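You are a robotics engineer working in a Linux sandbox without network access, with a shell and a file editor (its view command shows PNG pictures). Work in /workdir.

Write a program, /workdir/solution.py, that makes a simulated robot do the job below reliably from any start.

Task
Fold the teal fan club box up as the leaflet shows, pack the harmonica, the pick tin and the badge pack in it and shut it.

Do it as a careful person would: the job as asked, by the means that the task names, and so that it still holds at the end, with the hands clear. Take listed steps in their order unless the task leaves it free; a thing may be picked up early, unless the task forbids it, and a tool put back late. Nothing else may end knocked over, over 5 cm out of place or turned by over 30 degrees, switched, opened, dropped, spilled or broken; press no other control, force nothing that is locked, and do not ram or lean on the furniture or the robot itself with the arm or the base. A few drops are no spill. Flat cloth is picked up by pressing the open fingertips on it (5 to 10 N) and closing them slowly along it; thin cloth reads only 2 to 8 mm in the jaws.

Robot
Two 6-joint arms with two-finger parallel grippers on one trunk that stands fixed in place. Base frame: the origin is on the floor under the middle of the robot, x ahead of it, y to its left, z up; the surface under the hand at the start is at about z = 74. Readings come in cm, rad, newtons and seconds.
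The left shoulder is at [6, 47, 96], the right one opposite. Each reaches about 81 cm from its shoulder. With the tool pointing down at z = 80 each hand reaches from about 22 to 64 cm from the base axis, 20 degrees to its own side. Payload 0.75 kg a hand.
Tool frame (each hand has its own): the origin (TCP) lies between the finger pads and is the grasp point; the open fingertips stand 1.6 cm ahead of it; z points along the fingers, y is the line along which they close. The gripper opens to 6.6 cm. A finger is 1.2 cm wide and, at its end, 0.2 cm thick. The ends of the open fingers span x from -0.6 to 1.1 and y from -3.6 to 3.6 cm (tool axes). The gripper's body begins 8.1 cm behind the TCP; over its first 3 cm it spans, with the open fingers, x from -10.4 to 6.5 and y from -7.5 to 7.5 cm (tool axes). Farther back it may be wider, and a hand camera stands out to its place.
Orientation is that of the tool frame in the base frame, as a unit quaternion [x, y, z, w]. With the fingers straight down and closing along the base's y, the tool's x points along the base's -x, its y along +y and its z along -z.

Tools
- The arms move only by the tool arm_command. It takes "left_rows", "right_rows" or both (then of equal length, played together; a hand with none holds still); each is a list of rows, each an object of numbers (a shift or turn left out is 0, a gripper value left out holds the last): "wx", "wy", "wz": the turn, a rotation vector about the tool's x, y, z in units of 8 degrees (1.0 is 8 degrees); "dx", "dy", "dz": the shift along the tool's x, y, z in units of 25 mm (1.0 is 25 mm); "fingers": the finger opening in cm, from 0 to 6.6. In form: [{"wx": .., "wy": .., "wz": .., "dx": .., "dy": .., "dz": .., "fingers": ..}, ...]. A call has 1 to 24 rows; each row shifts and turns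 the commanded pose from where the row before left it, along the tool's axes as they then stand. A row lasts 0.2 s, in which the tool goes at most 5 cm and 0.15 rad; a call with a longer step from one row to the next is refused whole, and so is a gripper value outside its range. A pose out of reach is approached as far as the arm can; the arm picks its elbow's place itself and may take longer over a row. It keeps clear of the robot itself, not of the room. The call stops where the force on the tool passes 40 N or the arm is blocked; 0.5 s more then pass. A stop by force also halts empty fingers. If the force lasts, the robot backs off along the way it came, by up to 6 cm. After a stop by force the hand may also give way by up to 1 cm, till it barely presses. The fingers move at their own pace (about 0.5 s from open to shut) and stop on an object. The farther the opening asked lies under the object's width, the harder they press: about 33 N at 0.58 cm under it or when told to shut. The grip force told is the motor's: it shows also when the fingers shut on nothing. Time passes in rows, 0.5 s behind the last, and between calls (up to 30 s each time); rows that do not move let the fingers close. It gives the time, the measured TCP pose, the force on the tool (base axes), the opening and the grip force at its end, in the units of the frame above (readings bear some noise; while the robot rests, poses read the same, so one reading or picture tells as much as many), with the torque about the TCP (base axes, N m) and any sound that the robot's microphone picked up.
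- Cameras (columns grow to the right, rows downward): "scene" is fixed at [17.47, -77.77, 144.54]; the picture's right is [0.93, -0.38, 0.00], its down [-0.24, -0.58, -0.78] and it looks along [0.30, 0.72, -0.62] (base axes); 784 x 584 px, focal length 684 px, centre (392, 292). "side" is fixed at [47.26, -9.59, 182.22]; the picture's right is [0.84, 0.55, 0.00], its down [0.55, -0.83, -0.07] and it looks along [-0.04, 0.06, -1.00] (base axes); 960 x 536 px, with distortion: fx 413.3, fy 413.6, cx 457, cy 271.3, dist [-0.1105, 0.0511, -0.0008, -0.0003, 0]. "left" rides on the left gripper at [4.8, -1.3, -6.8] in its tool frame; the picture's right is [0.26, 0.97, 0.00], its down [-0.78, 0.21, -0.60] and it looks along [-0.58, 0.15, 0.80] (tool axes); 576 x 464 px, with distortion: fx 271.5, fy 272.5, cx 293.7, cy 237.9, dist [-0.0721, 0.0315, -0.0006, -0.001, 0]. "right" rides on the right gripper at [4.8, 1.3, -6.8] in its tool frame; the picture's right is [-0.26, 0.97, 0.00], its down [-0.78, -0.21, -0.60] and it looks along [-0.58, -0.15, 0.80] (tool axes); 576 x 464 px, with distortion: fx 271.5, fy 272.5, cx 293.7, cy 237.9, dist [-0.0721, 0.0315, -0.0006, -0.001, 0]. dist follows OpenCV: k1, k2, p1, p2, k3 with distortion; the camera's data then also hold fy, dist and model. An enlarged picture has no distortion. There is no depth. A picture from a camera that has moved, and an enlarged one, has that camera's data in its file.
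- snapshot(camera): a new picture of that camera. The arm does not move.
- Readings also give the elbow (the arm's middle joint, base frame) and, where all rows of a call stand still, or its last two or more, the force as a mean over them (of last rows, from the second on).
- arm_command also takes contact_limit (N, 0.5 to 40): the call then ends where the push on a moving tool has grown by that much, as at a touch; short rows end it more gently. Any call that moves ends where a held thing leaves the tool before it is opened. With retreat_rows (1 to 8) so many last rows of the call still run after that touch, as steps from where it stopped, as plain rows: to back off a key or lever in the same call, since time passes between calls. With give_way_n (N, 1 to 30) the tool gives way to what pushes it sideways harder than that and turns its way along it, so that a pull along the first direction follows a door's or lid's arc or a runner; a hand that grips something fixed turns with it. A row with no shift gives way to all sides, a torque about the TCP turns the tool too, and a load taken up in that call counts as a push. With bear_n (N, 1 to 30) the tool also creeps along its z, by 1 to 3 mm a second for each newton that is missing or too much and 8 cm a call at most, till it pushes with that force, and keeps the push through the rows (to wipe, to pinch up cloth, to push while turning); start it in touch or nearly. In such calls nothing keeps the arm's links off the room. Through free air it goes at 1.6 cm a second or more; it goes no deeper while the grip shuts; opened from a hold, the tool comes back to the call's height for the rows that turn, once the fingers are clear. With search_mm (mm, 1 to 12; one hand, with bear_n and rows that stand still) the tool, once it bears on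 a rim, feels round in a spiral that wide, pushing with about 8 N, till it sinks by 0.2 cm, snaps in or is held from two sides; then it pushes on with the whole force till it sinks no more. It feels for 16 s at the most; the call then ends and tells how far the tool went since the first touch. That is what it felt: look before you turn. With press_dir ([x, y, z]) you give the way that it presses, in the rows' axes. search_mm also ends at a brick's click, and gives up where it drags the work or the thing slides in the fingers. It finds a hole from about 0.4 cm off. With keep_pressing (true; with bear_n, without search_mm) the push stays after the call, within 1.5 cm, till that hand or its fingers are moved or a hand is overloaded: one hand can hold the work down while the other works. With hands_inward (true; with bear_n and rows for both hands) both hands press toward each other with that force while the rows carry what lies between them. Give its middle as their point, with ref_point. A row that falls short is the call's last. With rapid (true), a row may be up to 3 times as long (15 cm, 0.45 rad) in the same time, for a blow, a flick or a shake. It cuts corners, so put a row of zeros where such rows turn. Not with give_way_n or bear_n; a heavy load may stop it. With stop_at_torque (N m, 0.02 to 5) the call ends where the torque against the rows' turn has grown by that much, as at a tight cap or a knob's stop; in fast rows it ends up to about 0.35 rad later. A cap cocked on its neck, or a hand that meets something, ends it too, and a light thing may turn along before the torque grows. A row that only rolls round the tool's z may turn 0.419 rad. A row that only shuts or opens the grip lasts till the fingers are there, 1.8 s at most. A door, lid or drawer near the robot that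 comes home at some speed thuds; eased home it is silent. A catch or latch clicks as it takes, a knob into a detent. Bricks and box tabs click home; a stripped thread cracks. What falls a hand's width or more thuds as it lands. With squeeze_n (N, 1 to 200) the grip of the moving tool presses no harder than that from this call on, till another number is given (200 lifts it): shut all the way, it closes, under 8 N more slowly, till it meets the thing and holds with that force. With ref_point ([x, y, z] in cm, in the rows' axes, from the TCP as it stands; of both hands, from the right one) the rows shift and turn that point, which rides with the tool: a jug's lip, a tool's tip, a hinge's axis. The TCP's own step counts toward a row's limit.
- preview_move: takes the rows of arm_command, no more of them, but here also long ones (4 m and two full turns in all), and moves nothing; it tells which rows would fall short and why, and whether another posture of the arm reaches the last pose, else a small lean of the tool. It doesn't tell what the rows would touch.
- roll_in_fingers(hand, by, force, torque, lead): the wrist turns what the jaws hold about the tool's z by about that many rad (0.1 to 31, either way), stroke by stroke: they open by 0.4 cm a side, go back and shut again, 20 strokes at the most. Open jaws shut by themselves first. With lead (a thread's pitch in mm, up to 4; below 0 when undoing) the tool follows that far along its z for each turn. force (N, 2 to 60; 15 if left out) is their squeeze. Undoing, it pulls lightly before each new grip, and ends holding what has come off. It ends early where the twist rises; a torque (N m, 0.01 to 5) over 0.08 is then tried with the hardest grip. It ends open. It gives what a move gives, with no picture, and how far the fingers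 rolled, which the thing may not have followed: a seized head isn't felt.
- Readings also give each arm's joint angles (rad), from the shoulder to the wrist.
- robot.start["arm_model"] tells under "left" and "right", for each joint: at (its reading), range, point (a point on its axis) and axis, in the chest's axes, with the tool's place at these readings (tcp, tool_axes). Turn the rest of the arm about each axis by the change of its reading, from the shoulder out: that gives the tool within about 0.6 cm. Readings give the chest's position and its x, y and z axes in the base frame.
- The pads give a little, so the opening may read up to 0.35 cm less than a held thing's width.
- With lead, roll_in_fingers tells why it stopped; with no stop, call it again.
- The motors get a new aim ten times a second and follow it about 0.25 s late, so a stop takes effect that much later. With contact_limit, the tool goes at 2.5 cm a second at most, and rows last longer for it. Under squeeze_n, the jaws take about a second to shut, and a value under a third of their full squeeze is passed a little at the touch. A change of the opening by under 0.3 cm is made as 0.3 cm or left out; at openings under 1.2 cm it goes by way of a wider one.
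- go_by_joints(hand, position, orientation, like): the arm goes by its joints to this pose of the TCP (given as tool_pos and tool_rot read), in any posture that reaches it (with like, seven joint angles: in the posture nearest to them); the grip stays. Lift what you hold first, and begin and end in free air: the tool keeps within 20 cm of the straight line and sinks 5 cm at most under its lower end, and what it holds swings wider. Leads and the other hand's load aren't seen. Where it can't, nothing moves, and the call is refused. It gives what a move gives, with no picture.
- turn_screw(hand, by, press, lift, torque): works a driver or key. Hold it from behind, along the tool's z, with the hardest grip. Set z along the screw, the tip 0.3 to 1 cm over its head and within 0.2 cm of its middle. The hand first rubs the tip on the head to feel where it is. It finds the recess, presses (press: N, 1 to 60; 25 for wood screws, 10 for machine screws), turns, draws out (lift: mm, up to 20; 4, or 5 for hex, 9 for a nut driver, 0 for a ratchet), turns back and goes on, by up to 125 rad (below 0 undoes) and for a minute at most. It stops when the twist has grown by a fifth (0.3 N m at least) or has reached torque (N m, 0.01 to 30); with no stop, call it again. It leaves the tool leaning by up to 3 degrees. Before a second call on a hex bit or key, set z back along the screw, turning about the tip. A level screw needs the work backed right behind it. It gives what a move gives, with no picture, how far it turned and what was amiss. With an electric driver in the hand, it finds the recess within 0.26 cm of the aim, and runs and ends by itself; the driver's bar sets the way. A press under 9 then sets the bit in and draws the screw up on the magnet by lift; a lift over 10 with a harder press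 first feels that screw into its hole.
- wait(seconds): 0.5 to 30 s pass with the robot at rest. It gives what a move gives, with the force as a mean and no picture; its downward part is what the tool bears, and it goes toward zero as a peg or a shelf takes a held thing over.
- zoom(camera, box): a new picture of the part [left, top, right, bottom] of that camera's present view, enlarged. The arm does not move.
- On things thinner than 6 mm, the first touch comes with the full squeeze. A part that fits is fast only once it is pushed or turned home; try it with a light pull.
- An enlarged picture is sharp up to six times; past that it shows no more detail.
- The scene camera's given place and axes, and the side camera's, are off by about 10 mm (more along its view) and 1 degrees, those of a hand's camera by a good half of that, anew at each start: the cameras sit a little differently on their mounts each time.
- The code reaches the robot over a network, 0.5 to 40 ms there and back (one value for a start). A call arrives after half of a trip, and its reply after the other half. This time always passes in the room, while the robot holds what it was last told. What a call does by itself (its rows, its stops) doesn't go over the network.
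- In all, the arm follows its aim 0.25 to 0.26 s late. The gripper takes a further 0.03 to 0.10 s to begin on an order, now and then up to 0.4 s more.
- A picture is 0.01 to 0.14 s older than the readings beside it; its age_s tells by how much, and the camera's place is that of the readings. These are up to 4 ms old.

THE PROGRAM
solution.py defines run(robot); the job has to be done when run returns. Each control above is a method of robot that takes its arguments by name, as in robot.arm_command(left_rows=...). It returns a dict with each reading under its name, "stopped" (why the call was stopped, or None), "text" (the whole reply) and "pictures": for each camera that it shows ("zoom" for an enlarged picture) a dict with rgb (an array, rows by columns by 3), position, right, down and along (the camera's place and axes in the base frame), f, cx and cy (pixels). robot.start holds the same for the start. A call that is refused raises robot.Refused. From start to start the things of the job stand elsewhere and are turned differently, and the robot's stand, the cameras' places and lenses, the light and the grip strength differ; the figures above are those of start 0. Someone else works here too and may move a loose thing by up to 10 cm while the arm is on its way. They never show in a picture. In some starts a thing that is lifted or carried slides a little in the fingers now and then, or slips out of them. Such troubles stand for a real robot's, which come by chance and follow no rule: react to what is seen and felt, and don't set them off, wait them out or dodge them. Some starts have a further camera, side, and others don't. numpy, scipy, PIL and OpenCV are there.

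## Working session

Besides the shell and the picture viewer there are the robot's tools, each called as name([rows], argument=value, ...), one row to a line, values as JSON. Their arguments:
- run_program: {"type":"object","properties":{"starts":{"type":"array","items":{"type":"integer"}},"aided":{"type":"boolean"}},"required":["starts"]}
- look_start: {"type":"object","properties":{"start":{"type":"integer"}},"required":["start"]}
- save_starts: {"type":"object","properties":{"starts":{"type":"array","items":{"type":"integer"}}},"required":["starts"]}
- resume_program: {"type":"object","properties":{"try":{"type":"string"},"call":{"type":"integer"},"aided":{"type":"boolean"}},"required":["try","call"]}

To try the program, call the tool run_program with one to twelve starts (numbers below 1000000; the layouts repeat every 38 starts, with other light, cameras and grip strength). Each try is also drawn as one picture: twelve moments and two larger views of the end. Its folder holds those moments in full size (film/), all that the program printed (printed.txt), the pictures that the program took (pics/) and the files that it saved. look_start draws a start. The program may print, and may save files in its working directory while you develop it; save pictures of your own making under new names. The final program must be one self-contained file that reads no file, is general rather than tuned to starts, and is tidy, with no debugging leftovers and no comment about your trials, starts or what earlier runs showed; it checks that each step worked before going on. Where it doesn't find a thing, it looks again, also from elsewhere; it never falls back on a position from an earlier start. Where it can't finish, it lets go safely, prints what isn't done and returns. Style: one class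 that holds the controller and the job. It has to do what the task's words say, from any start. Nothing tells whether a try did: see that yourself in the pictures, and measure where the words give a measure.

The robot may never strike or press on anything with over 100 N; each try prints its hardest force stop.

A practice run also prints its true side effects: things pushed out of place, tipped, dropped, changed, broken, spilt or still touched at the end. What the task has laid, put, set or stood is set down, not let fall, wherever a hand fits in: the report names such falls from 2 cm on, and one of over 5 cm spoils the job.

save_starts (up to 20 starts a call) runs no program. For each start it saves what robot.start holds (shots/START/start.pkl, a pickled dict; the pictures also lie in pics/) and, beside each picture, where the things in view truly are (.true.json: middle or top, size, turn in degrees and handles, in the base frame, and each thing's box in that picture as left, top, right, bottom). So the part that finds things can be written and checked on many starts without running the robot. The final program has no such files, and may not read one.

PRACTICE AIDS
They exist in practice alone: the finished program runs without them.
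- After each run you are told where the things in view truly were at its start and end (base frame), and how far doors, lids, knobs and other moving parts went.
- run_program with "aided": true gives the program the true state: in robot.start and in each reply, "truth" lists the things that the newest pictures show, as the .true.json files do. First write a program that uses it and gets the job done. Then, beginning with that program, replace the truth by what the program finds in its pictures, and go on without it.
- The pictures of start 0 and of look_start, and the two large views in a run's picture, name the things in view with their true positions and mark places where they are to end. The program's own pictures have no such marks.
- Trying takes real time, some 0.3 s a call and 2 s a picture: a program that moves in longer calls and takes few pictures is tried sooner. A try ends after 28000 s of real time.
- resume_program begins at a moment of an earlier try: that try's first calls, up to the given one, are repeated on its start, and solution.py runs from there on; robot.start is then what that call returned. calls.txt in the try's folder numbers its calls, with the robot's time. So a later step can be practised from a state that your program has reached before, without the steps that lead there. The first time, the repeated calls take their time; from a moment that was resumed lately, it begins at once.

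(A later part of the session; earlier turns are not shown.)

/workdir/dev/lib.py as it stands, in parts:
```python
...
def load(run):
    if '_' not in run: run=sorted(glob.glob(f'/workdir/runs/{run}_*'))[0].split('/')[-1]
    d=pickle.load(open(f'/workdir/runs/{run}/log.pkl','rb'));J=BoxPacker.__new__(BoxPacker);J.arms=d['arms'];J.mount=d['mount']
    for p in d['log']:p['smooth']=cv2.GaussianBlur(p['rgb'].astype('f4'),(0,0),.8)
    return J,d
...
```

```bash
cd /workdir && ls; ls dev; cat dev/build.py; cat dev/devbase.py 2>/dev/null | head -150; cat dev/full.py; cat dev/ed.py; cat dev/sum.sh dev/st.sh
```

```text
dev
pics
runs
shots
solution.py
src
src_v1
src_v2
start0
base0.py
build.py
cal.py
cal1.py
cal2.py
cal3.py
clear.py
e1.py
e10.py
e11.py
e12.py
e13.py
e14.py
e15.py
e16.py
e17.py
e18.py
e19.py
e2.py
e20.py
e21.py
e22.py
e23.py
e3.py
e4.py
e5.py
e6.py
e7.py
e8.py
e9.py
ed.py
fing.py
full.py
harness.py
kp.py
layouts.py
leads.py
lib.py
mock.py
mont.py
mont_items.py
moves.py
mv.py
pr.sh
qual.py
replay.py
retrack.py
show.py
st.sh
sum.sh
t_col.py
t_find.py
t_pack.py
vis.py
import sys,glob,base64,zlib,pickle,re
# build.py exp.py [RUN_START:step ...]  |  build.py final
src=''.join(open(f).read() for f in sorted(glob.glob('/workdir/src/*.py'))).rstrip()+'\n'
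if sys.argv[1]!='final':
    cks=[]
    for a in sys.argv[2:]:
        r,k=a.split(':');r=r.replace('_','_start');d=pickle.load(open(f'/workdir/runs/{r}/ck_{"s"*k.isdigit()}{k}.pkl','rb'))
        d.setdefault('step',int(k)-1 if k.isdigit() else 7);cks.append(d);print(r,'call',d['n0'])
    saved=base64.b64encode(zlib.compress(pickle.dumps(cks))).decode() if cks else None
    src+=open('/workdir/dev/harness.py').read()+f'SAVED={saved!r}\n'+open(sys.argv[1]).read()
else:
    src=re.sub(r'^ *self\.(note|est|checkpoint)\(.*\n','',src,flags=re.M)+'\n\ndef run(robot):\n    BoxPacker(robot).run()\n'
compile(src,'s','exec');open('/workdir/solution.py','w').write(src)
VERBOSE=(8,9,14,15,16,17)
def experiment(j): steps(j)
def sub(path, old, new):
    s=open('/workdir/src/'+path).read()
    assert s.count(old)==1, (s.count(old), old)
    open('/workdir/src/'+path,'w').write(s.replace(old,new))
def method(path, name, new):
    """replace a whole method (or delete it, with new='')"""
    import re
    s=open('/workdir/src/'+path).read()
    m=re.search(r'^    def '+name+r'\(.*?(?=^    def |^    # ----|\Z)', s, re.S|re.M)
    assert m, name
    open('/workdir/src/'+path,'w').write(s[:m.start()]+(new.strip('\n')+'\n\n' if new else '')+s[m.end():])
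J='c_job.py';C='b_core.py';G='a_geom.py'
#!/bin/bash
# sum.sh [from run number]: one line per try, with hitches
n=${1:-$(ls /workdir/runs | tail -1 | cut -c1-3)}
for d in /workdir/runs/*; do k=$(basename $d | cut -c1-3); [ $((10#$k)) -ge $((10#$n)) ] || continue
echo "#### $(basename $d) $(grep '^== checkpoint' $d/printed.txt | tail -1 | cut -c14-) calls $(wc -l < $d/calls.txt)"; grep -E '^[a-z][a-z ]*: |^FINAL|Error|^Not done|thud' $d/printed.txt | sed -E "s/ front ear/FE/g; s/ back ear/BE/g; s/'//g" | cut -c1-200; done; date
#!/bin/bash
# st.sh RUNDIR first-step last-step [grep]: the printed lines of these steps
d=$(ls -d /workdir/runs/${1/_/_start}* | head -1)
awk -v a=$2 -v b=${3:-$2} '/^## /{k=$2} k>=a && k<=b && NF' $d/printed.txt | grep -v '^== ' | grep -E "${4:-.}" | sed -E "s/np.float64//g; s/ front ear/FE/g; s/ back ear/BE/g; s/'//g; s/ +/ /g; s/\[ /[/g; s/; the commanded pose.*//; s/\(the readings.*//; s/([0-9])\.0([,)])/\1\2/g; s/([0-9])\. /\1 /g; s/ \{\}//; s/74\.[12], //; s/, /,/g" | cut -c1-${W:-170}
```

```bash
cd /workdir && cat dev/mock.py; cat dev/lib.py; cat dev/show.py; cat dev/mv.py; nproc; free -g
```

```text
# kinematic dry run of solution.py: mock.py START [true box x y yaw]
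import sys,pickle,os,io,contextlib,json
import numpy as np
G={};exec(open('/workdir/solution.py').read(),G);globals().update({k:v for k,v in G.items() if not k.startswith('__')})
os.makedirs('/tmp/mock',exist_ok=True);os.chdir('/tmp/mock')
from scipy.spatial import cKDTree
def cub(x,y,z):
    g=[np.linspace(a,b,int(abs(b-a)/1.)+2) for a,b in(x,y,z)];p=np.stack(np.meshgrid(*g),-1).reshape(-1,3)
    return p[np.any([(p[:,k]==g[k][0])|(p[:,k]==g[k][-1]) for k in range(3)],0)]
BODY=np.vstack([cub((-3,3),(-7.5,7.5),(-8.1,-11)),cub((-10.4,-3),(-2.5,2.5),(-8.1,-13)),cub((3.5,6.5),(-2.6,2.6),(-5.8,-8.3)),cub((3,5),(-1.5,1.5),(-8,-13)),cub((-3,3),(-3,3),(-11,-22))])
def hull(w):
    f=[(0.3+a*(.5+.37*t),sg*(w/2+b*(.2+.44*t)),TIP-t) for t in np.arange(0,8,1.) for a in(-1,0,1) for b in(0,1) for sg in(-1,1)]
    return np.vstack([BODY,f])
CARD=[]
for k,n in enumerate(NAMES):
    g=np.stack(np.meshgrid(np.arange(-14,14,.5),np.arange(-35,20,.5)),-1).reshape(-1,2);g=np.vstack([g[within(PANELS[n][3],g)],EDGE_PLACE[EDGE_PANEL==k,:2]]);CARD.append(np.c_[g,0*g[:,0]])
JOB=[]
_i=G['Dev'].__init__
def init(s,*a): JOB.append(s);_i(s,*a)
G['Dev'].__init__=init
_par=G['Dev'].pinch_and_roll;import glob
G['Dev'].squeeze=lambda s,h:5
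G['Dev'].width=lambda s,h:max(.3,s.reading[h+'_grip_width'])
def _note(s,t,h='right',d=1):
    m.tag=t
    if t.startswith('press'): s.clicks=2
G['Dev'].note=_note
G['Dev'].load=lambda s,h:21
G['Dev'].est=lambda s:0
G['Dev'].holds=lambda s,n:True
TR={o['name']:o for f in glob.glob(f'/workdir/shots/{sys.argv[1]}/pics/*.true.json') for o in json.load(open(f))['things']}
G['Dev'].spot_gift=lambda s,n,p,near=None:np.array([*TR[n]['centre'][:2],74.9,TR[n]['yaw']] if near is None else near,float)
G['Dev'].pinch_and_roll=lambda s,o,sp,span,a,most,lim:(_par(s,o,sp,span,a,most,lim),min(lim,a+most+25))[1]
def _track(s,p,*a,**k):
    for n in CREASES:
        if s.doubt(n)>4: s.expect(n,getattr(s,'mockrest',{}).get(n,s.fold(n)+27*('ear' in n)+3*(n in SIGN or 'wing' in n)),1)
    return 100
G['Dev'].track=_track
class Mock:
    Refused=RuntimeError
    def __init__(s,d):
        d['truth']=[dict(name=n,now=60) for n in CREASES]
        s.start=d;s.J=BoxPacker(s);s.q={h:s.J.read_joints(h) for h in HANDS};s.c={h:s.J.read_pose(h) for h in HANDS};s.w={h:6.6 for h in HANDS};s.t=0;s.n=0
        if SAVED:
            v=min(pickle.loads(zlib.decompress(base64.b64decode(SAVED))),key=lambda d:d['reading']['time']);s.c=dict(v['command']);s.q=dict(v['aim']);s.w={h:v['reading'][h+'_grip_width'] for h in HANDS};s.n=v['n0']
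    def reply(s):
        s.n+=1;r=dict(s.start,time=s.t,text='',stopped=None);r.pop('truth',0)
        for h in HANDS:
            q=s.q[h]-s.J.softness(h,s.q[h]).mean(0);T=s.J.forward(h,q)[0]
            r.update({h+'_tool_pos':T[:3,3],h+'_tool_rot':Rotation.from_matrix(T[:3,:3]).as_quat(),h+'_joint angles':np.insert(q,2,0),h+'_grip_width':s.w[h]})
        return r
    def arm_command(s,left_rows=None,right_rows=None,**k):
        R=dict(left=left_rows,right=right_rows);n=max(len(r or[]) for r in R.values());assert n<=24;worst=[99,99,99,99,99];C=cKDTree(np.vstack([carry(f,c) for f,c in zip(JOB[0].frames(),CARD)]))
        for i in range(n):
            for h in HANDS:
                if R[h]:
                    r=R[h][i];x=np.r_[[r.get(a,0)*2.5 for a in('dx','dy','dz')],[np.radians(r.get(a,0)*8) for a in('wx','wy','wz')]]
                    assert np.linalg.norm(x[:3])<=5 and np.linalg.norm(x[3:])<=.15
                    s.c[h]=s.c[h]@twist(x);q=s.J.solve(h,s.c[h],s.q[h]);s.w[h]=r.get('fingers',s.w[h])
                    if q is None:print('MOCK unreachable',s.n+1,h)
                    else:s.q[h]=q
            T={h:s.J.forward(h,s.q[h]-s.J.softness(h,s.q[h]).mean(0)+JOB[0].joint_errors(h))[0] for h in HANDS};P={h:carry(T[h],hull(s.w[h])) for h in HANDS};A=np.vstack(list(P.values()));B=np.vstack([p[:len(BODY)] for p in P.values()])
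            worst=np.minimum(worst,[cKDTree(P['left']).query(P['right'],distance_upper_bound=6)[0].min(),np.hypot(np.maximum(A[:,0]-18.5,0),np.maximum(A[:,2]-83,0)).min(),B[:,2].min()-74,C.query(B,distance_upper_bound=6)[0].min(),np.r_[A[A[:,1]>7,2],99].min()-76.9])
        bad=np.where(worst<[2.3,1.2,1.2,1.2,1.2],worst.round(1),9);new=(bad!=getattr(s,'bad',9)).any() and (bad<9).any();s.bad=bad
        if new:print('MOCK call',s.n+1,'after',getattr(s,'tag',''),'hands/stand/table/card/items',worst)
        s.t+=.5+.2*n;return s.reply()
    def go_by_joints(s,hand,position,orientation,like=None):
        s.c[hand]=frame(Rotation.from_quat(orientation).as_matrix(),position);s.q[hand]=s.J.solve(hand,s.c[hand],s.q[hand]);return s.reply()
    def snapshot(s,camera):
        s.n+=1;p=s.start['pictures'][camera];return dict(text='',stopped=None,pictures={camera:dict(p,rgb=p['rgb']*0)})
    def wait(s,seconds):return s.reply()
m=Mock(pickle.load(open(f'/workdir/shots/{sys.argv[1]}/start.pkl','rb')));buf=io.StringIO()
G['MOCK']=True;G['STIFFNESS']=G['STIFFNESS']*1e6
with contextlib.redirect_stdout(buf):run(m)
o=buf.getvalue();i=o.find('Traceback')
print('\n'.join(l for l in o.split('\n') if l.startswith('MOCK') or l.startswith('##') or ': ' in l and not l.startswith(' ')));print(o[i:].strip()[-900:] if i>=0 else 'ok',m.n,round(m.t))
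import pickle,json,types,time,sys,glob
exec(''.join(open(f).read() for f in sorted(glob.glob('/workdir/src/*.py'))))
np.set_printoptions(precision=2,suppress=True,linewidth=220)
def load(run):
    if '_' not in run: run=sorted(glob.glob(f'/workdir/runs/{run}_*'))[0].split('/')[-1]
    d=pickle.load(open(f'/workdir/runs/{run}/log.pkl','rb'));J=BoxPacker.__new__(BoxPacker);J.arms=d['arms'];J.mount=d['mount']
    for p in d['log']:p['smooth']=cv2.GaussianBlur(p['rgb'].astype('f4'),(0,0),.8)
    return J,d
def draw(J,pic,state,col=(0,0,255),im=None):
    if im is None: im=(255*(pic['rgb'][...,::-1]/255.)**.7).astype('u1').copy()
    F=J.frames(state);i,l,px,n=visible_edges(pic,J.camera(pic,state),F)
    for p in px:cv2.circle(im,tuple((p*16).round().astype(int)),14,col,-1,cv2.LINE_AA,4)
    return im
import sys;sys.path.insert(0,'/workdir/dev')
from lib import *
# show.py RUN calls... [RUN calls...] : logged pictures (scene ones cropped round the box), suffix d draws the estimate
ims=[]
for a in sys.argv[1:]:
    if '_' in a: J,d=load(a if 'start' in a else a.replace('_','_start'));r=a;continue
    p=min(d['log'],key=lambda p:abs(p['call']-int(a.rstrip('dt'))))
    s=p.get('after',p['state']).copy()
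    if a.endswith('t'):
        for k in CREASES:
            if k in p['truth']: s[3+CREASES.index(k)]=p['truth'][k]['now']
    im=draw(J,p,s) if a[-1] in 'dt' else (255*(p['rgb'][...,::-1]/255.)**.7).astype('u1')
    if p['camera'] in('scene','side'):
        c=project(p,J.camera(p,p['state']),carry(J.box(p['state']),[[0,0,4]]))[0];h=100 if p['camera']=='scene' else 70
        im=cv2.warpAffine(im,np.array([[232/h,0,288-232/h*c[0]],[0,232/h,232-232/h*c[1]]]),(576,464),flags=cv2.INTER_CUBIC)
    im=cv2.resize(im,(576,464));cv2.putText(im,f"{r} {p['call']} {p['camera']} {p.get('n','')}",(4,16),0,.6,(0,255,255),1);ims.append(im)
n=2 if len(ims)<5 else 3
while len(ims)%n:ims.append(ims[0]*0)
W=np.vstack([np.hstack(ims[i:i+n]) for i in range(0,len(ims),n)])
cv2.imwrite('/tmp/a.png',W if n==2 else cv2.resize(W,None,fx=.8,fy=.8,interpolation=cv2.INTER_AREA))
import sys;sys.path.insert(0,'/workdir/dev')
from lib import *
# mv.py RUN first last [hand]: aims and places of the fingertips in the box frame
J,d=load(sys.argv[1]);a,b=map(int,sys.argv[2:4])
for n,h,aim,sl,q,T,C,F in d['moves']:
    if a<=n<=b and h in (sys.argv[4:] or HANDS):
        p=([p for p in d['log'] if p['call']<=n] or d['log'][:1])[-1];J.state=p.get('after',p['state']);I=inverse(J.box())
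        A=I@J.forward(h,aim+J.joint_errors(h))[0];R=I@J.forward(h,q+J.joint_errors(h))[0]
        print(n,h[0],'aim',carry(A,(.25,0,TIP)),'is',carry(R,(.25,0,TIP)),'F',np.round(F[:3]),'dq',np.degrees(aim-q).round(1))
2
               total        used        free      shared  buff/cache   available
Mem:               3           0           3           0           0           3
Swap:              0           0           0
```

```bash
cd /workdir && cat dev/harness.py; for s in 2 3 4 7 5 6; do echo "--- $s"; dev/st.sh 063_$s 8 8 'press|locked|pinched|click|lock the' | head -24; done
```

```text
import pickle, base64, zlib, traceback, time
np.set_printoptions(precision=2, suppress=True, linewidth=220)
SHORT = {'right side':'near','left side':'far','right front ear':'near front ear','left front ear':'far front ear','right back ear':'near back ear','left back ear':'far back ear','front wall':'front','wall top':'top','inner wall':'inner','back wall':'back','lid':'lid','lid flap':'flap','right lid wing':'near wing','left lid wing':'far wing'}
class Proxy:
    def __init__(s, robot, n0=0):
        s.r, s.start, s.Refused, s.n, s.truth, s.fresh = robot, robot.start, robot.Refused, n0, {}, {}
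        s.take(robot.start)
    def take(s, r):
        if 'truth' in r:
            s.fresh = {}
            for o in r['truth']:
                n = o['name'].replace('teal fan club box', '').strip() or 'box'
                s.truth[SHORT.get(n, n)] = s.fresh[SHORT.get(n, n)] = o
    def __getattr__(s, name):
        def f(**k):
            s.n += 1
            r = getattr(s.r, name)(**k); s.take(r)
            if r.get('stopped'): print('   STOPPED call', s.n, r['stopped'])
            for l in r['text'].split('\n'):
                if any(w in l.lower() for w in ('sound', 'click', 'thud', 'hear', 'short', 'crack')): print('   NOTE call', s.n, l[:200])
            return r
        return f
class Dev(BoxPacker):
    def __init__(s, robot, saved=None):
        s.log, s.moves = [], []
        if saved:
            s.__dict__.update(min(pickle.loads(zlib.decompress(base64.b64decode(saved))), key=lambda d: abs(d['reading']['time']-robot.start['time'])+np.abs(np.subtract(d['reading']['right_tool_pos'], robot.start['right_tool_pos'])).sum()*(not globals().get('MOCK')))); s.robot = Proxy(robot, s.n0)
            s.__dict__.setdefault('holding', dict.fromkeys(HANDS)); s.__dict__.setdefault('shown', 0)
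            if 'slack' not in s.__dict__: s.slack={h:np.zeros(6) for h in HANDS}; s.learnt={h:np.zeros((2,6)) for h in HANDS}
        else:
            BoxPacker.__init__(s, Proxy(robot))
    def checkpoint(s, name):
        s.n0 = s.robot.n
        d = {k: v for k, v in s.__dict__.items() if k not in ('robot', 'log', 'moves')}
        d['reading'] = {k: v for k, v in s.reading.items() if k not in ('pictures', 'truth')}
        pickle.dump(d, open(f'ck_{name}.pkl', 'wb')); print('== checkpoint', name, 'call', s.n0, 't', s.reading['time'])
    def play(s, rows, **o):
        ok = BoxPacker.play(s, rows, **o)
        for h in rows: s.moves.append((s.robot.n, h, s.aim[h].copy(), s.slack[h].copy(), s.read_joints(h), s.read_pose(h), s.command[h].copy(), s.reading[h+'_ft_force']+s.reading[h+'_ft_torque']))
        return ok
    def snap(s, name):
        p = BoxPacker.snap(s, name); p['call'] = s.robot.n
        s.log.append(dict({k: v for k, v in p.items() if k != 'smooth'}, state=s.state.copy(), cover=s.cover.copy(), truth=dict(s.robot.fresh), reading={k: v for k, v in s.reading.items() if k not in ('pictures', 'truth', 'text')}))
        return p
    def track(s, p, *a, **k):
        n = BoxPacker.track(s, p, *a, **k)
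        if s.log and s.log[-1].get('call') == p.get('call'): s.log[-1].update(after=s.state.copy(), n=n)
        return n
    def tr(s, tag=''):
        t = s.robot.fresh; b = t.get('box')
        print('  ', tag, 'call', s.robot.n, 'true', b and (b['centre'], wrap(b['yaw']+180), b['tilt']), {k: round(t[k]['now']) for k in CREASES if k in t and abs(t[k]['now']) >= .5}, 'est', s.state[BOX])
    def cheat(s):
        for k in CREASES:
            if k in s.robot.fresh: s.state[3+CREASES.index(k)] = s.robot.fresh[k]['now']
    def say(s, hand, tag='', point=(0, 0, TIP)):
        T = s.tool(hand); A = s.forward(hand, s.aim[hand]+s.joint_errors(hand))[0]; I = inverse(s.box())
        print('  ', tag, hand, 'aim', carry(I@A, point), 'is', carry(I@T, point), 'F', np.array(s.reading[hand+'_ft_force'])@s.box()[:3,:3], 'w', s.reading[hand+'_grip_width'], s.reading[hand+'_grasp_force'])
    def peek(s, tag, hand='right', part=(0.25, 0, TIP), cam='scene'):
        s.snap(cam); t = s.robot.fresh; b = t.get('box'); T = s.tool(hand); A = s.forward(hand, s.aim[hand]+s.joint_errors(hand))[0]; I = inverse(s.box())
        print(' ', tag, s.robot.n, b and (*b['centre'], wrap(b['yaw']+180), b['tilt']), {k: round(t[k]['now'],1) for k in CREASES if k in t and abs(t[k]['now']) >= .7}, 'aim', carry(I@A, part), 'is', carry(I@T, part), 'F', (np.array(s.reading[hand+'_ft_force'])@s.box()[:3,:3]).round(0), 'w', s.reading[hand+'_grip_width'], s.reading[hand+'_grasp_force'])
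    def dump(s):
        pickle.dump(dict(log=s.log, moves=s.moves, arms=s.arms, mount=s.mount), open('log.pkl', 'wb'))
def run(robot):
    j = Dev(robot, SAVED)
    try: experiment(j)
    except Exception: print(traceback.format_exc())
    j.dump(); print('\n' * 3000)
def note(s, tag, hand='right', do=True):
    fresh = s.log and s.log[-1]['call'] == s.robot.n
    if not do or not (fresh or getattr(s, 'step', 0) in VERBOSE or tag in ('hitch', 'end', 'locked', 'seated', 'shut')): return
    if s.robot.truth:
        if not fresh: s.snap(getattr(s, 'notecam', 'scene'))
        t = s.robot.fresh; b = t.get('box')
    else: t = {}; b = None
    A = s.forward(hand, s.aim[hand]+s.joint_errors(hand))[0]; I = inverse(s.box())
    print(' ', tag, s.robot.n, b and (*b['centre'], wrap(b['yaw']+180), b['tilt']), changed(s, t), 'aim', carry(I@A, (.25,0,TIP)), 'is', s.tip(hand), 'F', (np.array(s.reading[hand+'_ft_force'])@s.box()[:3,:3]).round(0), 'w', s.width(hand), s.squeeze(hand))
def changed(s, t):
    last = s.__dict__.setdefault('last', {}); out = {}
    for k in CREASES:
        if k in t and abs(t[k]['now']-last.get(k, 0)) >= 1.5: out[k] = last[k] = round(t[k]['now'], 1)
    for k in GIFTS:
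        if k in t and np.abs(np.subtract(t[k]['centre'], last.get(k, 0))).max() > .25: last[k] = t[k]['centre']; out[k] = (*t[k]['centre'], t[k]['yaw'], t[k]['tilt'])
    return out
Dev.note = note
def est(s):
    t = s.robot.truth
    print('   est', s.state[BOX].round(1), {k: (round(s.fold(k)), round(s.doubt(k))) for k in CREASES if k in t and (abs(s.fold(k)-t[k]['now']) > 3 or s.doubt(k) > 4)})
Dev.est = est
VERBOSE = ()
def steps(j, a=None, b=99):
    if a is None: a = getattr(j, 'step', -1) + 1
    P = list(j.plan())
    if a == 0: j.find_blank()
    for k in range(a, min(b, len(P))):
        print('##', k, P[k][0]); j.step = k; j.attempt(*P[k]); j.checkpoint(f's{k+1}')
    if b >= len(P): j.withdraw(); j.note('end'); print('FINAL', {k: round(j.robot.truth[k]['now']) for k in CREASES if k in j.robot.truth})
--- 2
## 8 lock the front wall
 pinched 435 (34.8,-9.8,-1,0) {top: 52.3,near: 87.7,far: 87.7} aim [-3.9 8.35 1.5 ] is [-4.03 8.13 1.57] F [4 -11 -0.] w 1.26 2.2
 press 3 448 (34.7,-9.9,-2,0) {top: 60.0} aim [5.8 8.4 5.05] is [5.42 8.79 5.33] F [-3 -1 6.] w 0.0 6.1
 press 12 450 (34.7,-9.9,-2,0) aim [5.8 8.4 5.05] is [5.44 8.81 5.33] F [-5 -5 18.] w 0.0 5.2
 press 19 452 (34.7,-9.9,-2,0) {inner: 118.4} aim [5.8 8.4 5.05] is [5.42 8.81 5.33] F [-4 -3 24.] w 0.0 5.4
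 press 3 465 (34.6,-10,-2,0) aim [5.8 8.4 5.05] is [5.71 8.69 5.42] F [-4 -1 5.] w 0.0 6.4
 press 12 467 (34.5,-10,-3,0) aim [5.8 8.4 5.05] is [5.68 8.73 5.3 ] F [2 2 15.] w 0.0 6.3
 press 19 469 (34.5,-10,-3,0) aim [5.8 8.4 5.05] is [5.69 8.72 5.29] F [5 5 24.] w 0.0 6.5
 press 3 482 (34.5,-10,74.3,-3,1) aim [5.8 8.15 5.05] is [5.77 8.19 5.69] F [-8 -8 12.] w 0.0 1.3
 press 12 484 (34.5,-10,74.3,-2,1) {top: 62.8,inner: 116.8,back: -1.5} aim [5.8 8.15 5.05] is [5.75 8.22 5.67] F [-0 -1 22.] w 0.0 1.7
 press 19 486 (34.5,-10,74.3,-2,1) {top: 79.3,inner: 101.0} aim [5.8 8.15 5.05] is [5.72 8.19 5.52] F [1 -1 26.] w 0.0 1.8
 NOTE call 487 heard: click,click
 locked 495 (34.5,-10,-2,0) aim [-4.73 -21.94 24.97] is [-4.71 -21.94 25.05] F [-0 1 -1.] w 0.0 1.6
--- 3
## 8 lock the front wall
 pinched 501 (34.3,-9.4,0,0) {top: 53.1,inner: 121.3,nearBE: 80.9} aim [-3.9 8.35 1.5 ] is [-4.22 8.14 1.37] F [2 -8 -2.] w 1.2 3.8
 press 3 511 (34.3,-9.4,74.4,0,2) {top: 60.9,inner: 118.6,back: -1.5,nearFE: 90,farFE: 90.0} aim [5.8 8.4 5.05] is [5.76 8.45 5.64] F [-2 -5 14.] w 0.0 0.0
 press 12 513 (34.3,-9.4,74.4,0,2) {top: 63.2,inner: 116.5} aim [5.8 8.4 5.05] is [5.76 8.47 5.62] F [0 -1 22.] w 0.0 0.0
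 NOTE call 514 heard: click,click
 press 19 515 (34.4,-9.4,74.4,0,2) {top: 80.4,inner: 100,near: 88.8,far: 88.8} aim [5.8 8.4 5.05] is [5.76 8.47 5.51] F [-5 -6 29.] w 0.0 0.1
 locked 524 (34.3,-9.4,0,0) {top: 78.6,back: -0.0} aim [-4.71 -23.1 24.32] is [-4.73 -23.09 24.38] F [-0 0 -0.] w 0.0 0.1
--- 4
## 8 lock the front wall
 pinched 506 (35.3,-9,2,0) {top: 52.8,inner: 121,far: 87.7} aim [-3.9 8.35 1.5 ] is [-4.09 8.37 1.43] F [1 -6 -4.] w 1.26 3.4
 press 3 518 (35.2,-9,74.3,2,1) {top: 60.7,inner: 118.8,back: -1.5,near: 88.0} aim [5.8 8.4 5.05] is [5.74 8.41 5.47] F [-3 -4 10.] w 0.0 25.5
 press 12 520 (35.2,-9,74.4,2,2) aim [5.8 8.4 5.05] is [5.76 8.46 5.44] F [-1 -3 20.] w 0.0 26.1
 press 19 522 (35.2,-9,74.4,2,2) {top: 65.3,inner: 114.5} aim [5.8 8.4 5.05] is [5.74 8.44 5.43] F [-1 -3 26.] w 0.0 25.5
 press 3 535 (35.2,-8.9,2,0) aim [5.8 8.4 5.05] is [5.97 8.44 5.52] F [-8 -8 9.] w 0.0 24.7
 press 12 537 (35.2,-8.9,74.3,2,1) aim [5.8 8.4 5.05] is [5.97 8.5 5.5 ] F [-7 -6 19.] w 0.0 24.2
 press 19 539 (35.2,-8.9,74.3,2,1) {top: 66.8} aim [5.8 8.4 5.05] is [5.99 8.51 5.49] F [-4 -3 25.] w 0.0 23.6
 press 3 552 (35.2,-8.9,2,0) aim [5.8 8.15 5.05] is [5.77 8.03 5.29] F [-10 -8 6.] w 0.0 23.9
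 press 12 554 (35.2,-8.9,2,0) aim [5.8 8.15 5.05] is [5.78 8.06 5.27] F [-5 -5 16.] w 0.0 23.8
 press 19 556 (35.2,-8.9,2,1) {inner: 112.7} aim [5.8 8.15 5.05] is [5.78 8.08 5.26] F [-7 -6 24.] w 0.0 24.4
 press 3 569 (35.2,-8.9,2,0) aim [5.8 8.6 5.05] is [5.89 8.6 5.62] F [-3 -4 7.] w 0.0 19.4
 press 12 571 (35.2,-8.9,74.3,2,1) {top: 68.3} aim [5.8 8.6 5.05] is [5.91 8.67 5.59] F [-8 -6 20.] w 0.0 19.7
 press 19 573 (35.2,-8.9,74.3,2,1) {top: 78.8,inner: 101.6} aim [5.8 8.6 5.05] is [5.91 8.66 5.46] F [6 2 24.] w 0.0 19.9
 press 3 585 (35.2,-8.8,2,0) aim [5.8 8.3 5.05] is [5.88 8.25 5.33] F [-0 -1 5.] w 0.0 19.5
 press 12 587 (35.2,-8.8,2,0) aim [5.8 8.3 5.05] is [5.9 8.27 5.31] F [0 -0 14.] w 0.0 19.2
 press 19 589 (35.2,-8.8,2,0) aim [5.8 8.3 5.05] is [5.9 8.28 5.29] F [4 3 22.] w 0.0 19.4
 press 3 602 (35.2,-8.9,2,0) aim [5.8 8 5.05] is [5.71 7.77 5.04] F [-7 -5 6.] w 0.0 19.8
 press 12 604 (35.2,-8.9,2,0) aim [5.8 8 5.05] is [5.73 7.83 5.02] F [-1 -2 16.] w 0.0 19.7
 NOTE call 605 heard: click,click
 press 19 606 (35.2,-8.9,2,0) aim [5.8 8 5.05] is [5.74 7.83 5.01] F [-1 -3 25.] w 0.0 19.6
 locked 615 (35.2,-8.9,2,0) aim [-6.13 -22.65 24.8 ] is [-6.16 -22.67 24.83] F [1 0 -1.] w 0.0 20.0
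--- 7
## 8 lock the front wall
 pinched 417 (34.7,-9.7,-1,0) {top: 54.8,inner: 120.4} aim [-3.9 8.35 1.5 ] is [-3.98 8.32 1.33] F [2 -5 0.] w 1.18 3.7
 press 3 431 (34.7,-9.9,-1,1) {top: 61,inner: 118.5,near: 88,far: 88.0} aim [5.8 8.4 5.05] is [5.71 8.34 5.71] F [-5 -6 11.] w 0.0 11.3
 press 12 433 (34.7,-9.9,74.4,-1,1) {top: 72.7,inner: 107.5,back: -1.7} aim [5.8 8.4 5.05] is [5.72 8.39 5.6 ] F [-8 -9 20.] w 0.0 10.6
 NOTE call 434 heard: click,click
 press 19 435 (34.8,-9.9,74.4,-1,2) {top: 82.3,inner: 98.2} aim [5.8 8.4 5.05] is [5.73 8.37 5.53] F [6 1 29.] w 0.0 11.1
 locked 444 (34.8,-9.9,-1,0) {back: -0.0} aim [-5.27 -22.25 24.81] is [-5.28 -22.29 24.84] F [2 1 1.] w 0.0 11.0
--- 5
## 8 lock the front wall
 pinched 425 (36.2,-9.8,0,0) {top: 52.4,inner: 121.0} aim [-3.9 8.35 1.5 ] is [-4.05 8.09 1.5 ] F [4 -10 -0.] w 1.27 2.2
 press 3 439 (36.2,-9.7,0,0) {top: 60.4,inner: 119.1,near: 88,far: 88.0} aim [5.8 8.4 5.05] is [5.71 8.72 5.59] F [-5 -3 8.] w 0.0 23.8
 press 12 441 (36,-9.8,-1,0) aim [5.8 8.4 5.05] is [5.63 8.86 5.32] F [-3 -3 16.] w 0.0 23.3
 press 19 443 (36,-9.8,-1,0) aim [5.8 8.4 5.05] is [5.63 8.87 5.3 ] F [-6 -3 23.] w 0.0 23.9
 press 3 456 (35.9,-9.8,-1,0) aim [5.8 8.4 5.05] is [5.64 8.81 5.39] F [-1 1 5.] w 0.0 20.8
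 press 12 458 (35.9,-9.8,-1,0) aim [5.8 8.4 5.05] is [5.64 8.84 5.34] F [-1 0 16.] w 0.0 20.6
 press 19 460 (35.9,-9.8,-1,0) aim [5.8 8.4 5.05] is [5.65 8.85 5.32] F [-1 0 22.] w 0.0 20.9
 press 3 473 (36.1,-9.8,74.3,-1,1) aim [5.8 8.15 5.05] is [5.85 8.44 5.74] F [-9 -8 11.] w 0.0 8.9
 press 12 475 (36.1,-9.8,74.3,-1,1) {top: 62.3,inner: 117.3,back: -1.5} aim [5.8 8.15 5.05] is [5.89 8.5 5.72] F [-2 -3 21.] w 0.0 8.7
 press 19 477 (36.1,-9.8,74.4,-1,1) aim [5.8 8.15 5.05] is [5.89 8.52 5.71] F [-1 -2 28.] w 0.0 8.8
 press 3 489 (36.1,-9.8,-1,0) aim [5.8 8.6 5.05] is [5.58 9.01 5.37] F [-1 1 5.] w 0.0 19.1
 press 12 491 (36,-9.8,-1,0) aim [5.8 8.6 5.05] is [5.6 9.05 5.31] F [-5 -3 18.] w 0.0 19.0
 press 19 493 (36,-9.8,-1,0) aim [5.8 8.6 5.05] is [5.6 9.05 5.29] F [-5 -4 24.] w 0.0 19.5
 press 3 504 (35.9,-9.9,-1,1) aim [5.8 8.3 5.05] is [5.77 8.27 5.7 ] F [-4 -3 12.] w 0.0 25.5
 press 12 506 (35.9,-9.9,74.3,-1,1) aim [5.8 8.3 5.05] is [5.79 8.35 5.67] F [-1 -3 22.] w 0.0 25.5
 press 19 508 (35.9,-9.9,74.3,-1,1) aim [5.8 8.3 5.05] is [5.79 8.37 5.66] F [2 -1 29.] w 0.0 25.9
 press 3 521 (35.9,-9.8,-1,1) aim [5.8 8 5.05] is [5.89 8.02 5.51] F [-3 -5 9.] w 0.0 16.1
 press 12 523 (35.9,-9.8,74.3,-1,1) aim [5.8 8 5.05] is [5.91 8.07 5.49] F [0 -0 18.] w 0.0 16.6
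 press 19 525 (35.9,-9.8,74.3,-1,1) aim [5.8 8 5.05] is [5.92 8.08 5.48] F [5 3 24.] w 0.0 16.4
 locked 534 (35.5,-10.7,0,0) {inner: 72.6,back: 0,near: 84.7,far: 86.2} aim [-5.54 -22.25 24.82] is [-5.56 -22.36 24.9 ] F [-1 -0 0.] w 0.0 16.8
lock the front wall: the tabs did not click into their slots
lock the front wall: the box is not as expected
lock the front wall: the box is not as expected
--- 6
## 8 lock the front wall
 pinched 441 (35.8,-10.6,0,0) {front: 88.5,inner: 53.3} aim [-3.9 8.35 1.5 ] is [-3.64 6.6 4.45] F [-1 -5 19.] w 1.36 0.1
 press 3 455 (36,-11.3,0,0) {front: 90.4,top: 86.6,inner: 58.1} aim [5.8 8.4 5.05] is [5.74 8.6 5.19] F [-8 -7 7.] w 0.0 16.5
 press 12 457 (36,-11.3,1,0) aim [5.8 8.4 5.05] is [5.79 8.68 5.14] F [-0 -2 17.] w 0.0 16.8
 press 19 459 (36,-11.3,1,0) aim [5.8 8.4 5.05] is [5.8 8.72 5.13] F [-3 -3 24.] w 0.0 16.4
 press 3 471 (36,-11.4,1,0) {top: 83.3,inner: 62.2} aim [5.8 8.4 5.05] is [5.64 8.26 5.22] F [1 -0 6.] w 0.0 18.5
 press 12 473 (36,-11.4,1,0) {front: 88.7,top: 89.1,inner: 57.0} aim [5.8 8.4 5.05] is [5.64 8.35 5.16] F [1 -0 18.] w 0.0 19.5
 press 19 475 (36,-11.4,1,0) {top: 94.8,inner: 51.9} aim [5.8 8.4 5.05] is [5.64 8.35 5.07] F [-7 -6 23.] w 0.0 19.2
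 press 3 485 (36.1,-11.4,1,0) {top: 86.6,inner: 60.2} aim [5.8 8.15 5.05] is [5.59 8.03 5.04] F [-11 -7 8.] w 0.0 19.4
 press 12 487 (36.1,-11.4,1,0) aim [5.8 8.15 5.05] is [5.59 8.05 5.02] F [4 2 16.] w 0.0 19.2
 press 19 489 (36.1,-11.4,1,1) {top: 90.4,inner: 56.9} aim [5.8 8.15 5.05] is [5.61 8.09 4.97] F [5 3 24.] w 0.0 19.0
 press 3 499 (36.2,-11.4,1,0) {top: 84,inner: 63.0} aim [5.8 8.6 5.05] is [5.66 8.61 5.33] F [-12 -8 9.] w 0.0 21.6
 press 12 501 (36.3,-11.4,74.4,2,2) {top: 86.9,inner: 60.8,back: -1.7} aim [5.8 8.6 5.05] is [5.68 8.71 5.25] F [-1 -3 18.] w 0.0 22.1
 press 19 503 (36.3,-11.4,74.5,2,2) {top: 89.7,inner: 58.4} aim [5.8 8.6 5.05] is [5.7 8.74 5.23] F [-2 -2 23.] w 0.0 21.5
 press 3 516 (36.3,-11.4,2,0) {top: 82.9,inner: 63.5,near: 88.5,far: 88.5} aim [5.8 8.3 5.05] is [5.64 8.06 5.03] F [-2 -2 8.] w 0.0 23.6
 press 12 518 (36.3,-11.4,2,1) {top: 87.4,inner: 59.5} aim [5.8 8.3 5.05] is [5.63 8.1 4.96] F [-0 -2 17.] w 0.0 23.0
 press 19 520 (36.3,-11.4,74.3,2,1) {top: 93,inner: 54.2} aim [5.8 8.3 5.05] is [5.64 8.12 4.88] F [-3 -3 26.] w 0.0 23.0
 press 3 531 (36.3,-11.4,2,0) {top: 84.8,inner: 61.3,back: -0.0} aim [5.8 8 5.05] is [5.71 7.86 4.92] F [-11 -8 6.] w 0.0 21.5
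 press 12 533 (36.3,-11.4,2,1) aim [5.8 8 5.05] is [5.73 7.93 4.88] F [-6 -5 14.] w 0.0 21.3
 press 19 535 (36.3,-11.4,2,1) {top: 88.9,inner: 57.7} aim [5.8 8 5.05] is [5.74 7.92 4.84] F [-7 -5 21.] w 0.0 21.9
 locked 544 (35.2,-8.3,4,0) {top: 56,near: 85.6,far: 85.6} aim [-6.43 -20.62 24.54] is [-6.41 -20.63 24.59] F [0 1 -0.] w 0.0 21.4
lock the front wall: the tabs did not click into their slots
 pinched 626 (36.1,-9.9,2,0) {front: 98.4,top: 58.8,inner: 18.9,nearFE: 144.9} aim [-3.9 8.35 1.5 ] is [-3.15 6.27 5.52] F [2 -6 19.] w 1.34 3.5
 press 3 640 (36.1,-11.2,4,0) {front: 80.3,inner: 33,nearFE: 105.8,far: 78.7,farFE: 105.9} aim [5.8 8.4 5.05] is [5.61 8.92 5.75] F [-7 -4 10.] w 0.0 14.2
```

```bash
cd /workdir && for s in 6 0 1 9 10; do echo "--- $s"; W=150 dev/st.sh 063_$s 8 8 'roll|pinched|est|straight' | head -11; done; echo; W=150 dev/st.sh 063_3 8 8 'roll|pinched|est|straight'
```

```text
--- 6
 straight 395 (35.7,-10.3,0,0) {near: 84.3,nearFE: 80.8} aim [-7.83 -0.6 9.13] is [-7.88 -0.81 8.93] F [-0 0 -4.] w 3.01 0.0
 straight 408 (35.4,-10.4,0,0) {far: 85.5} aim [7.84 -0.65 9.27] is [7.85 -0.77 9.11] F [-0 -0 -5.] w 3.01 0.0
 est [35.1 -10.4 0.2] {front: (47,0),inner: (49,2),nearFE: (84,1)}
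 roll (87,5,46) 424 (35.5,-10.3,0,0) {front: 72.3,top: 6.5,inner: 93.1,near: 80.5,nearFE: 85.6,far: 82.5,farFE: 86.2} aim [-3.9 8.08 6.59] is [-3.78 7
 roll (90,11,100) 430 (35.6,-10.3,0,0) {front: 91.1,top: 26.3,inner: 80.3,near: 86.7,nearFE: 105.3,farFE: 97.4} aim [-3.66 5.36 7.32] is [-3.71 5.5 7.
 roll (90,35,120) 435 (35.7,-10.6,0,0) {top: 97.7,inner: 38.7,near: 90,nearFE: 89.6,far: 90,farFE: 89.6} aim [-3.9 7.85 1.74] is [-3.61 5.9 4.79] F [-
 pinched 441 (35.8,-10.6,0,0) {front: 88.5,inner: 53.3} aim [-3.9 8.35 1.5 ] is [-3.64 6.6 4.45] F [-1 -5 19.] w 1.36 0.1
 est [34.8 -8.4 4.4] {front: (66,2),top: (52,2),inner: (117,3),near: (91,0),nearFE: (89,2),far: (89,0),farFE: (90,2)}
 straight 577 (36,-9.9,1,0) aim [-7.92 -0.45 9.31] is [-8.02 -0.46 9.41] F [1 -0 -4.] w 2.99 0.0
 straight 590 (35.8,-9.8,2,0) aim [7.71 -0.44 9.56] is [7.44 -0.39 9.42] F [-1 -0 -4.] w 2.97 0.0
 est [35.8 -9.4 2.3] {front: (62,1),top: (50,2),inner: (116,3),nearFE: (90,1),farFE: (90,1)}
--- 0
 straight 398 (35.6,-10.1,0,0) aim [-7.94 -0.39 9.22] is [-7.92 -0.56 9.1 ] F [0 1 -4.] w 3.0 0.1
 straight 411 (35.5,-10.2,-1,0) {front: 44.2,far: 85.1} aim [7.87 -0.59 9.68] is [7.87 -0.61 9.93] F [1 1 -4.] w 3.02 0.0
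 est [35.7 -9.9 0.2] {top: (6,1),inner: (54,1),near: (83,1),far: (88,1)}
 roll (87,5,46) 426 (35.7,-10,-1,0) {front: 66.4,top: 6.4,inner: 104.6,near: 84,nearFE: 87.9,farFE: 93.7} aim [-3.9 8.08 6.59] is [-3.81 7.75 7.37] F 
 roll (90,11,100) 431 (35.7,-10.1,-1,0) {front: 90.6,top: 48.4,inner: 67.8,near: 86.9,nearFE: 92,far: 89.8,farFE: 92.0} aim [-3.9 7.03 2.9 ] is [-3.79
 roll (90,35,120) 435 (35.8,-10.1,-1,0) {top: 97.5,inner: 39.1,near: 90,nearFE: 89.7,farFE: 89.7} aim [-3.9 7.85 1.74] is [-3.78 5.88 4.59] F [-5 4 27
 pinched 441 (35.8,-10.2,-1,0) {front: 88.5,inner: 53.6} aim [-3.9 8.35 1.5 ] is [-3.85 6.6 4.24] F [2 -8 17.] w 1.23 0.1
 est [34.4 -7.4 6.2] {front: (63,2),inner: (117,3),nearFE: (89,2),farFE: (90,2)}
 est [34.4 -7.4 6.2] {front: (64,1),inner: (117,3),nearFE: (89,2),farFE: (90,2)}
 straight 598 (36.3,-9.8,0,0) aim [-7.57 -0.58 9.2 ] is [-7.37 -0.65 9.01] F [-0 0 -4.] w 3.0 0.0
 straight 611 (36.4,-10.1,0,0) {front: 49.8,far: 85.1,farFE: 83.1} aim [7.83 -0.2 9.77] is [7.69 0.08 9.72] F [1 1 -5.] w 3.02 0.0
--- 1
--- 9
 straight 427 (35.5,-10.6,-3,0) {near: 84.5,nearFE: 80.8} aim [-7.88 -0.33 9.42] is [-8.02 -0.36 9.34] F [1 -0 -3.] w 2.98 0.2
 straight 440 (35.2,-10.4,-4,0) {far: 86.0} aim [7.79 -0.36 9.63] is [7.54 -0.07 9.63] F [1 2 -4.] w 3.01 0.1
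 est [35.5 -9.5 -2.8] {farFE: (80,1)}
 roll (87,5,46) 455 (35.3,-10.2,-3,0) {front: 87.6,top: 4.3,inner: 45.1,near: 81.2,nearFE: 89.1,farFE: 89.2} aim [-3.9 8.08 6.59] is [-3.66 8.18 6.49]
 roll (90,11,100) 459 (35.3,-10.2,-3,0) {front: 90.5,top: 11.7,inner: 101.8,nearFE: 91.1} aim [-3.9 7.03 2.9 ] is [-3.62 7.2 2.78] F [-3 5 6.] w 5.42 
 roll (90,35,120) 469 (35.2,-10.2,-4,0) {top: 28.4,inner: 124.7,near: 86.5} aim [-3.9 7.85 1.74] is [-3.87 7.64 1.71] F [-2 2 6.] w 2.79 2.1
 pinched 478 (35.2,-10.1,-4,0) {top: 52.7,inner: 119.8,far: 87.7} aim [-3.9 8.35 1.5 ] is [-4.29 8.11 1.52] F [4 -7 -4.] w 1.36 1.2
 est [35.2 -9.1 -4.1] {top: (52,2),inner: (136,2)}
 straight 621 (35,-11.3,-3,0) {near: 91.5} aim [-7.89 -0.23 9.51] is [-7.92 -0.16 9.31] F [1 0 -4.] w 3.01 0.1
 straight 632 (34.9,-11.2,-4,0) {far: 91.5} aim [7.9 -0.4 9.47] is [7.87 -0.18 9.3 ] F [1 0 -4.] w 3.04 0.1
 est [35.2 -10.6 -3.6] {top: (51,1),inner: (137,1)}
--- 10
 straight 412 (36,-9.5,1,0) {front: 44,near: 84.8} aim [-7.75 -0.41 9.37] is [-7.68 -0.23 9.23] F [0 1 -4.] w 3.03 0.0
 straight 422 (35.7,-9.4,1,0) {nearFE: 82.1,far: 86.3} aim [7.85 -0.32 9.43] is [7.8 -0.18 9.31] F [2 1 -3.] w 3.03 0.0
 est [35.5 -9.6 0.5] {top: (5,1),inner: (51,1)}
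 roll (87,5,46) 437 (35.8,-9.3,1,0) {front: 75.7,top: 2.1,inner: 67.9,near: 82.3,nearFE: 86.9,far: 83.9,farFE: 87.3} aim [-3.9 8.08 6.59] is [-3.78 8.
 roll (90,11,100) 441 (35.8,-9.3,1,0) {front: 88.4,top: 7.2,inner: 109.1,nearFE: 89.3,farFE: 89.4} aim [-3.9 7.03 2.9 ] is [-3.71 7.04 2.93] F [-2 3 3
 roll (90,35,120) 451 (35.8,-9.3,1,0) {front: 90.3,top: 27.4,inner: 125.2,near: 86.7,far: 86.7} aim [-3.9 7.85 1.74] is [-3.99 7.65 1.75] F [1 -4 0.] 
 pinched 460 (35.8,-9.2,1,0) {top: 52.6,inner: 120.9} aim [-3.9 8.35 1.5 ] is [-4.14 8.35 1.44] F [3 -7 -5.] w 1.33 3.2
 est [34.3 -10.4 1.1] {front: (89,2),top: (52,2),inner: (128,3),near: (88,0),nearFE: (90,2),farFE: (90,2)}
 est [34.3 -10.4 1.1] {front: (89,2),top: (52,2),inner: (128,3),near: (88,0),nearFE: (90,2),farFE: (90,2)}
 est [34.6 -9.4 0.6] {front: (87,2),top: (51,2),inner: (129,2),near: (88,0),nearFE: (90,2),farFE: (90,2)}

 straight 450 (34.5,-10,0,0) {near: 85.1} aim [-7.59 -0.33 9.44] is [-7.54 -0.39 9.57] F [-0 1 -4.] w 3.0 0.1
 straight 463 (34.1,-9.9,0,0) {front: 45.2,far: 84.3} aim [7.82 -0.6 9.5 ] is [7.71 -0.73 9.3 ] F [-1 -1 -3.] w 3.0 0.1
 est [34.9 -9.2 -0.2]
 roll (87,5,46) 478 (34.3,-9.6,0,0) {front: 71.8,top: 2.4,inner: 69.9,near: 83.2,nearFE: 86.4,far: 82,farFE: 86.0} aim [-3.9 8.08 6.59] is [-3.81 8.37
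 roll (90,11,100) 482 (34.3,-9.6,0,0) {front: 83.6,top: 6.4,inner: 105.9,nearFE: 88.5,farFE: 88.5} aim [-3.9 7.03 2.9 ] is [-3.76 7.04 3.04] F [-3 3 6
 roll (90,35,120) 490 (34.3,-9.6,0,0) {front: 90.5,top: 16.9,inner: 130.7,near: 86.9,far: 87.1} aim [-3.9 7.85 1.74] is [-4 7.36 2 ] F [-2 1 7.] w 2.7
 pinched 501 (34.3,-9.4,0,0) {top: 53.1,inner: 121.3,nearBE: 80.9} aim [-3.9 8.35 1.5 ] is [-4.22 8.14 1.37] F [2 -8 -2.] w 1.2 3.8
```

```bash
cd /workdir && grep -h -m4 'NOTE.*short' runs/063_start8/printed.txt runs/063_start11/printed.txt | cut -c1-420; grep -c 'NOTE.*short' runs/063*/printed.txt; cat > /tmp/q.py <<'E'
import sys;sys.path.insert(0,'/workdir/dev')
from lib import *
import re
for r in ('063_start8','063_start11'):
    J,d=load(r)
    ns=[int(x) for x in re.findall(r'NOTE call (\d+).*short',open(f'/workdir/runs/{r}/printed.txt').read())]
    print(r,ns)
    for n,h,aim,sl,q,T,C,F in d['moves']:
        if any(n==k-1 for k in ns[:6]): print(n,h,np.degrees(aim).round(0),np.degrees(q).round(0),T[:3,3])
E
python3 /tmp/q.py; sed -n 1,3p runs/063_start8/calls.txt | cut -c1-300
```

```text
   NOTE call 48 right hand out of reach, approached as far as the arm can: row 11 (row 11: the arm can't take that pose from this posture; short by 0.4 cm and 0.07 rad)
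   NOTE call 73 right hand out of reach, approached as far as the arm can: row 11 (row 11: the arm can't take that pose from this posture; short by 0.4 cm and 0.07 rad)
   NOTE call 106 right hand out of reach, approached as far as the arm can: row 11 (row 11: the arm can't take that pose from this posture; short by 0.4 cm and 0.035 rad)
   NOTE call 109 right hand out of reach, approached as far as the arm can: row 1 (row 1: the arm can't take that pose from this posture; short by 0.0 cm and 0.052 rad)
   NOTE call 134 right hand out of reach, approached as far as the arm can: row 11 (row 11: the arm can't take that pose from this posture; short by 0.3 cm and 0.035 rad)
   NOTE call 316 right hand out of reach, approached as far as the arm can: row 1 (row 1: the arm can't take that pose from this posture; short by 0.0 cm and 0.052 rad)
runs/063_start0/printed.txt:0
runs/063_start1/printed.txt:0
runs/063_start10/printed.txt:0
runs/063_start11/printed.txt:4
runs/063_start2/printed.txt:0
runs/063_start3/printed.txt:0
runs/063_start4/printed.txt:0
runs/063_start5/printed.txt:0
runs/063_start6/printed.txt:0
runs/063_start7/printed.txt:0
runs/063_start8/printed.txt:2
runs/063_start9/printed.txt:0
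063_start8 [48, 73]
47 right [ 39.  47.  75.   5.  59. -87.] [ 39.  47.  75.   5.  59. -87.] [ 44.76 -13.85  76.05]
72 right [ 39.  46.  77.   5.  58. -87.] [ 39.  46.  77.   4.  58. -87.] [ 44.35 -14.27  76.04]
063_start11 [106, 109, 134, 316]
105 right [ 38.  47.  76.   2.  56. -84.] [ 38.  47.  75.   2.  57. -84.] [ 46.2  -14.66  75.92]
133 right [ 39.  45.  80.   2.  54. -86.] [ 39.  44.  81.   2.  55. -85.] [ 44.29 -15.71  75.85]
315 right [50. 59. 51.  2. 69. 50.] [48. 59. 51.  2. 68. 51.] [43.59 -3.64 76.  ]
1 2.7 s go_by_joints
2 3.4 s go_by_joints
3 4.7 s arm_command
```

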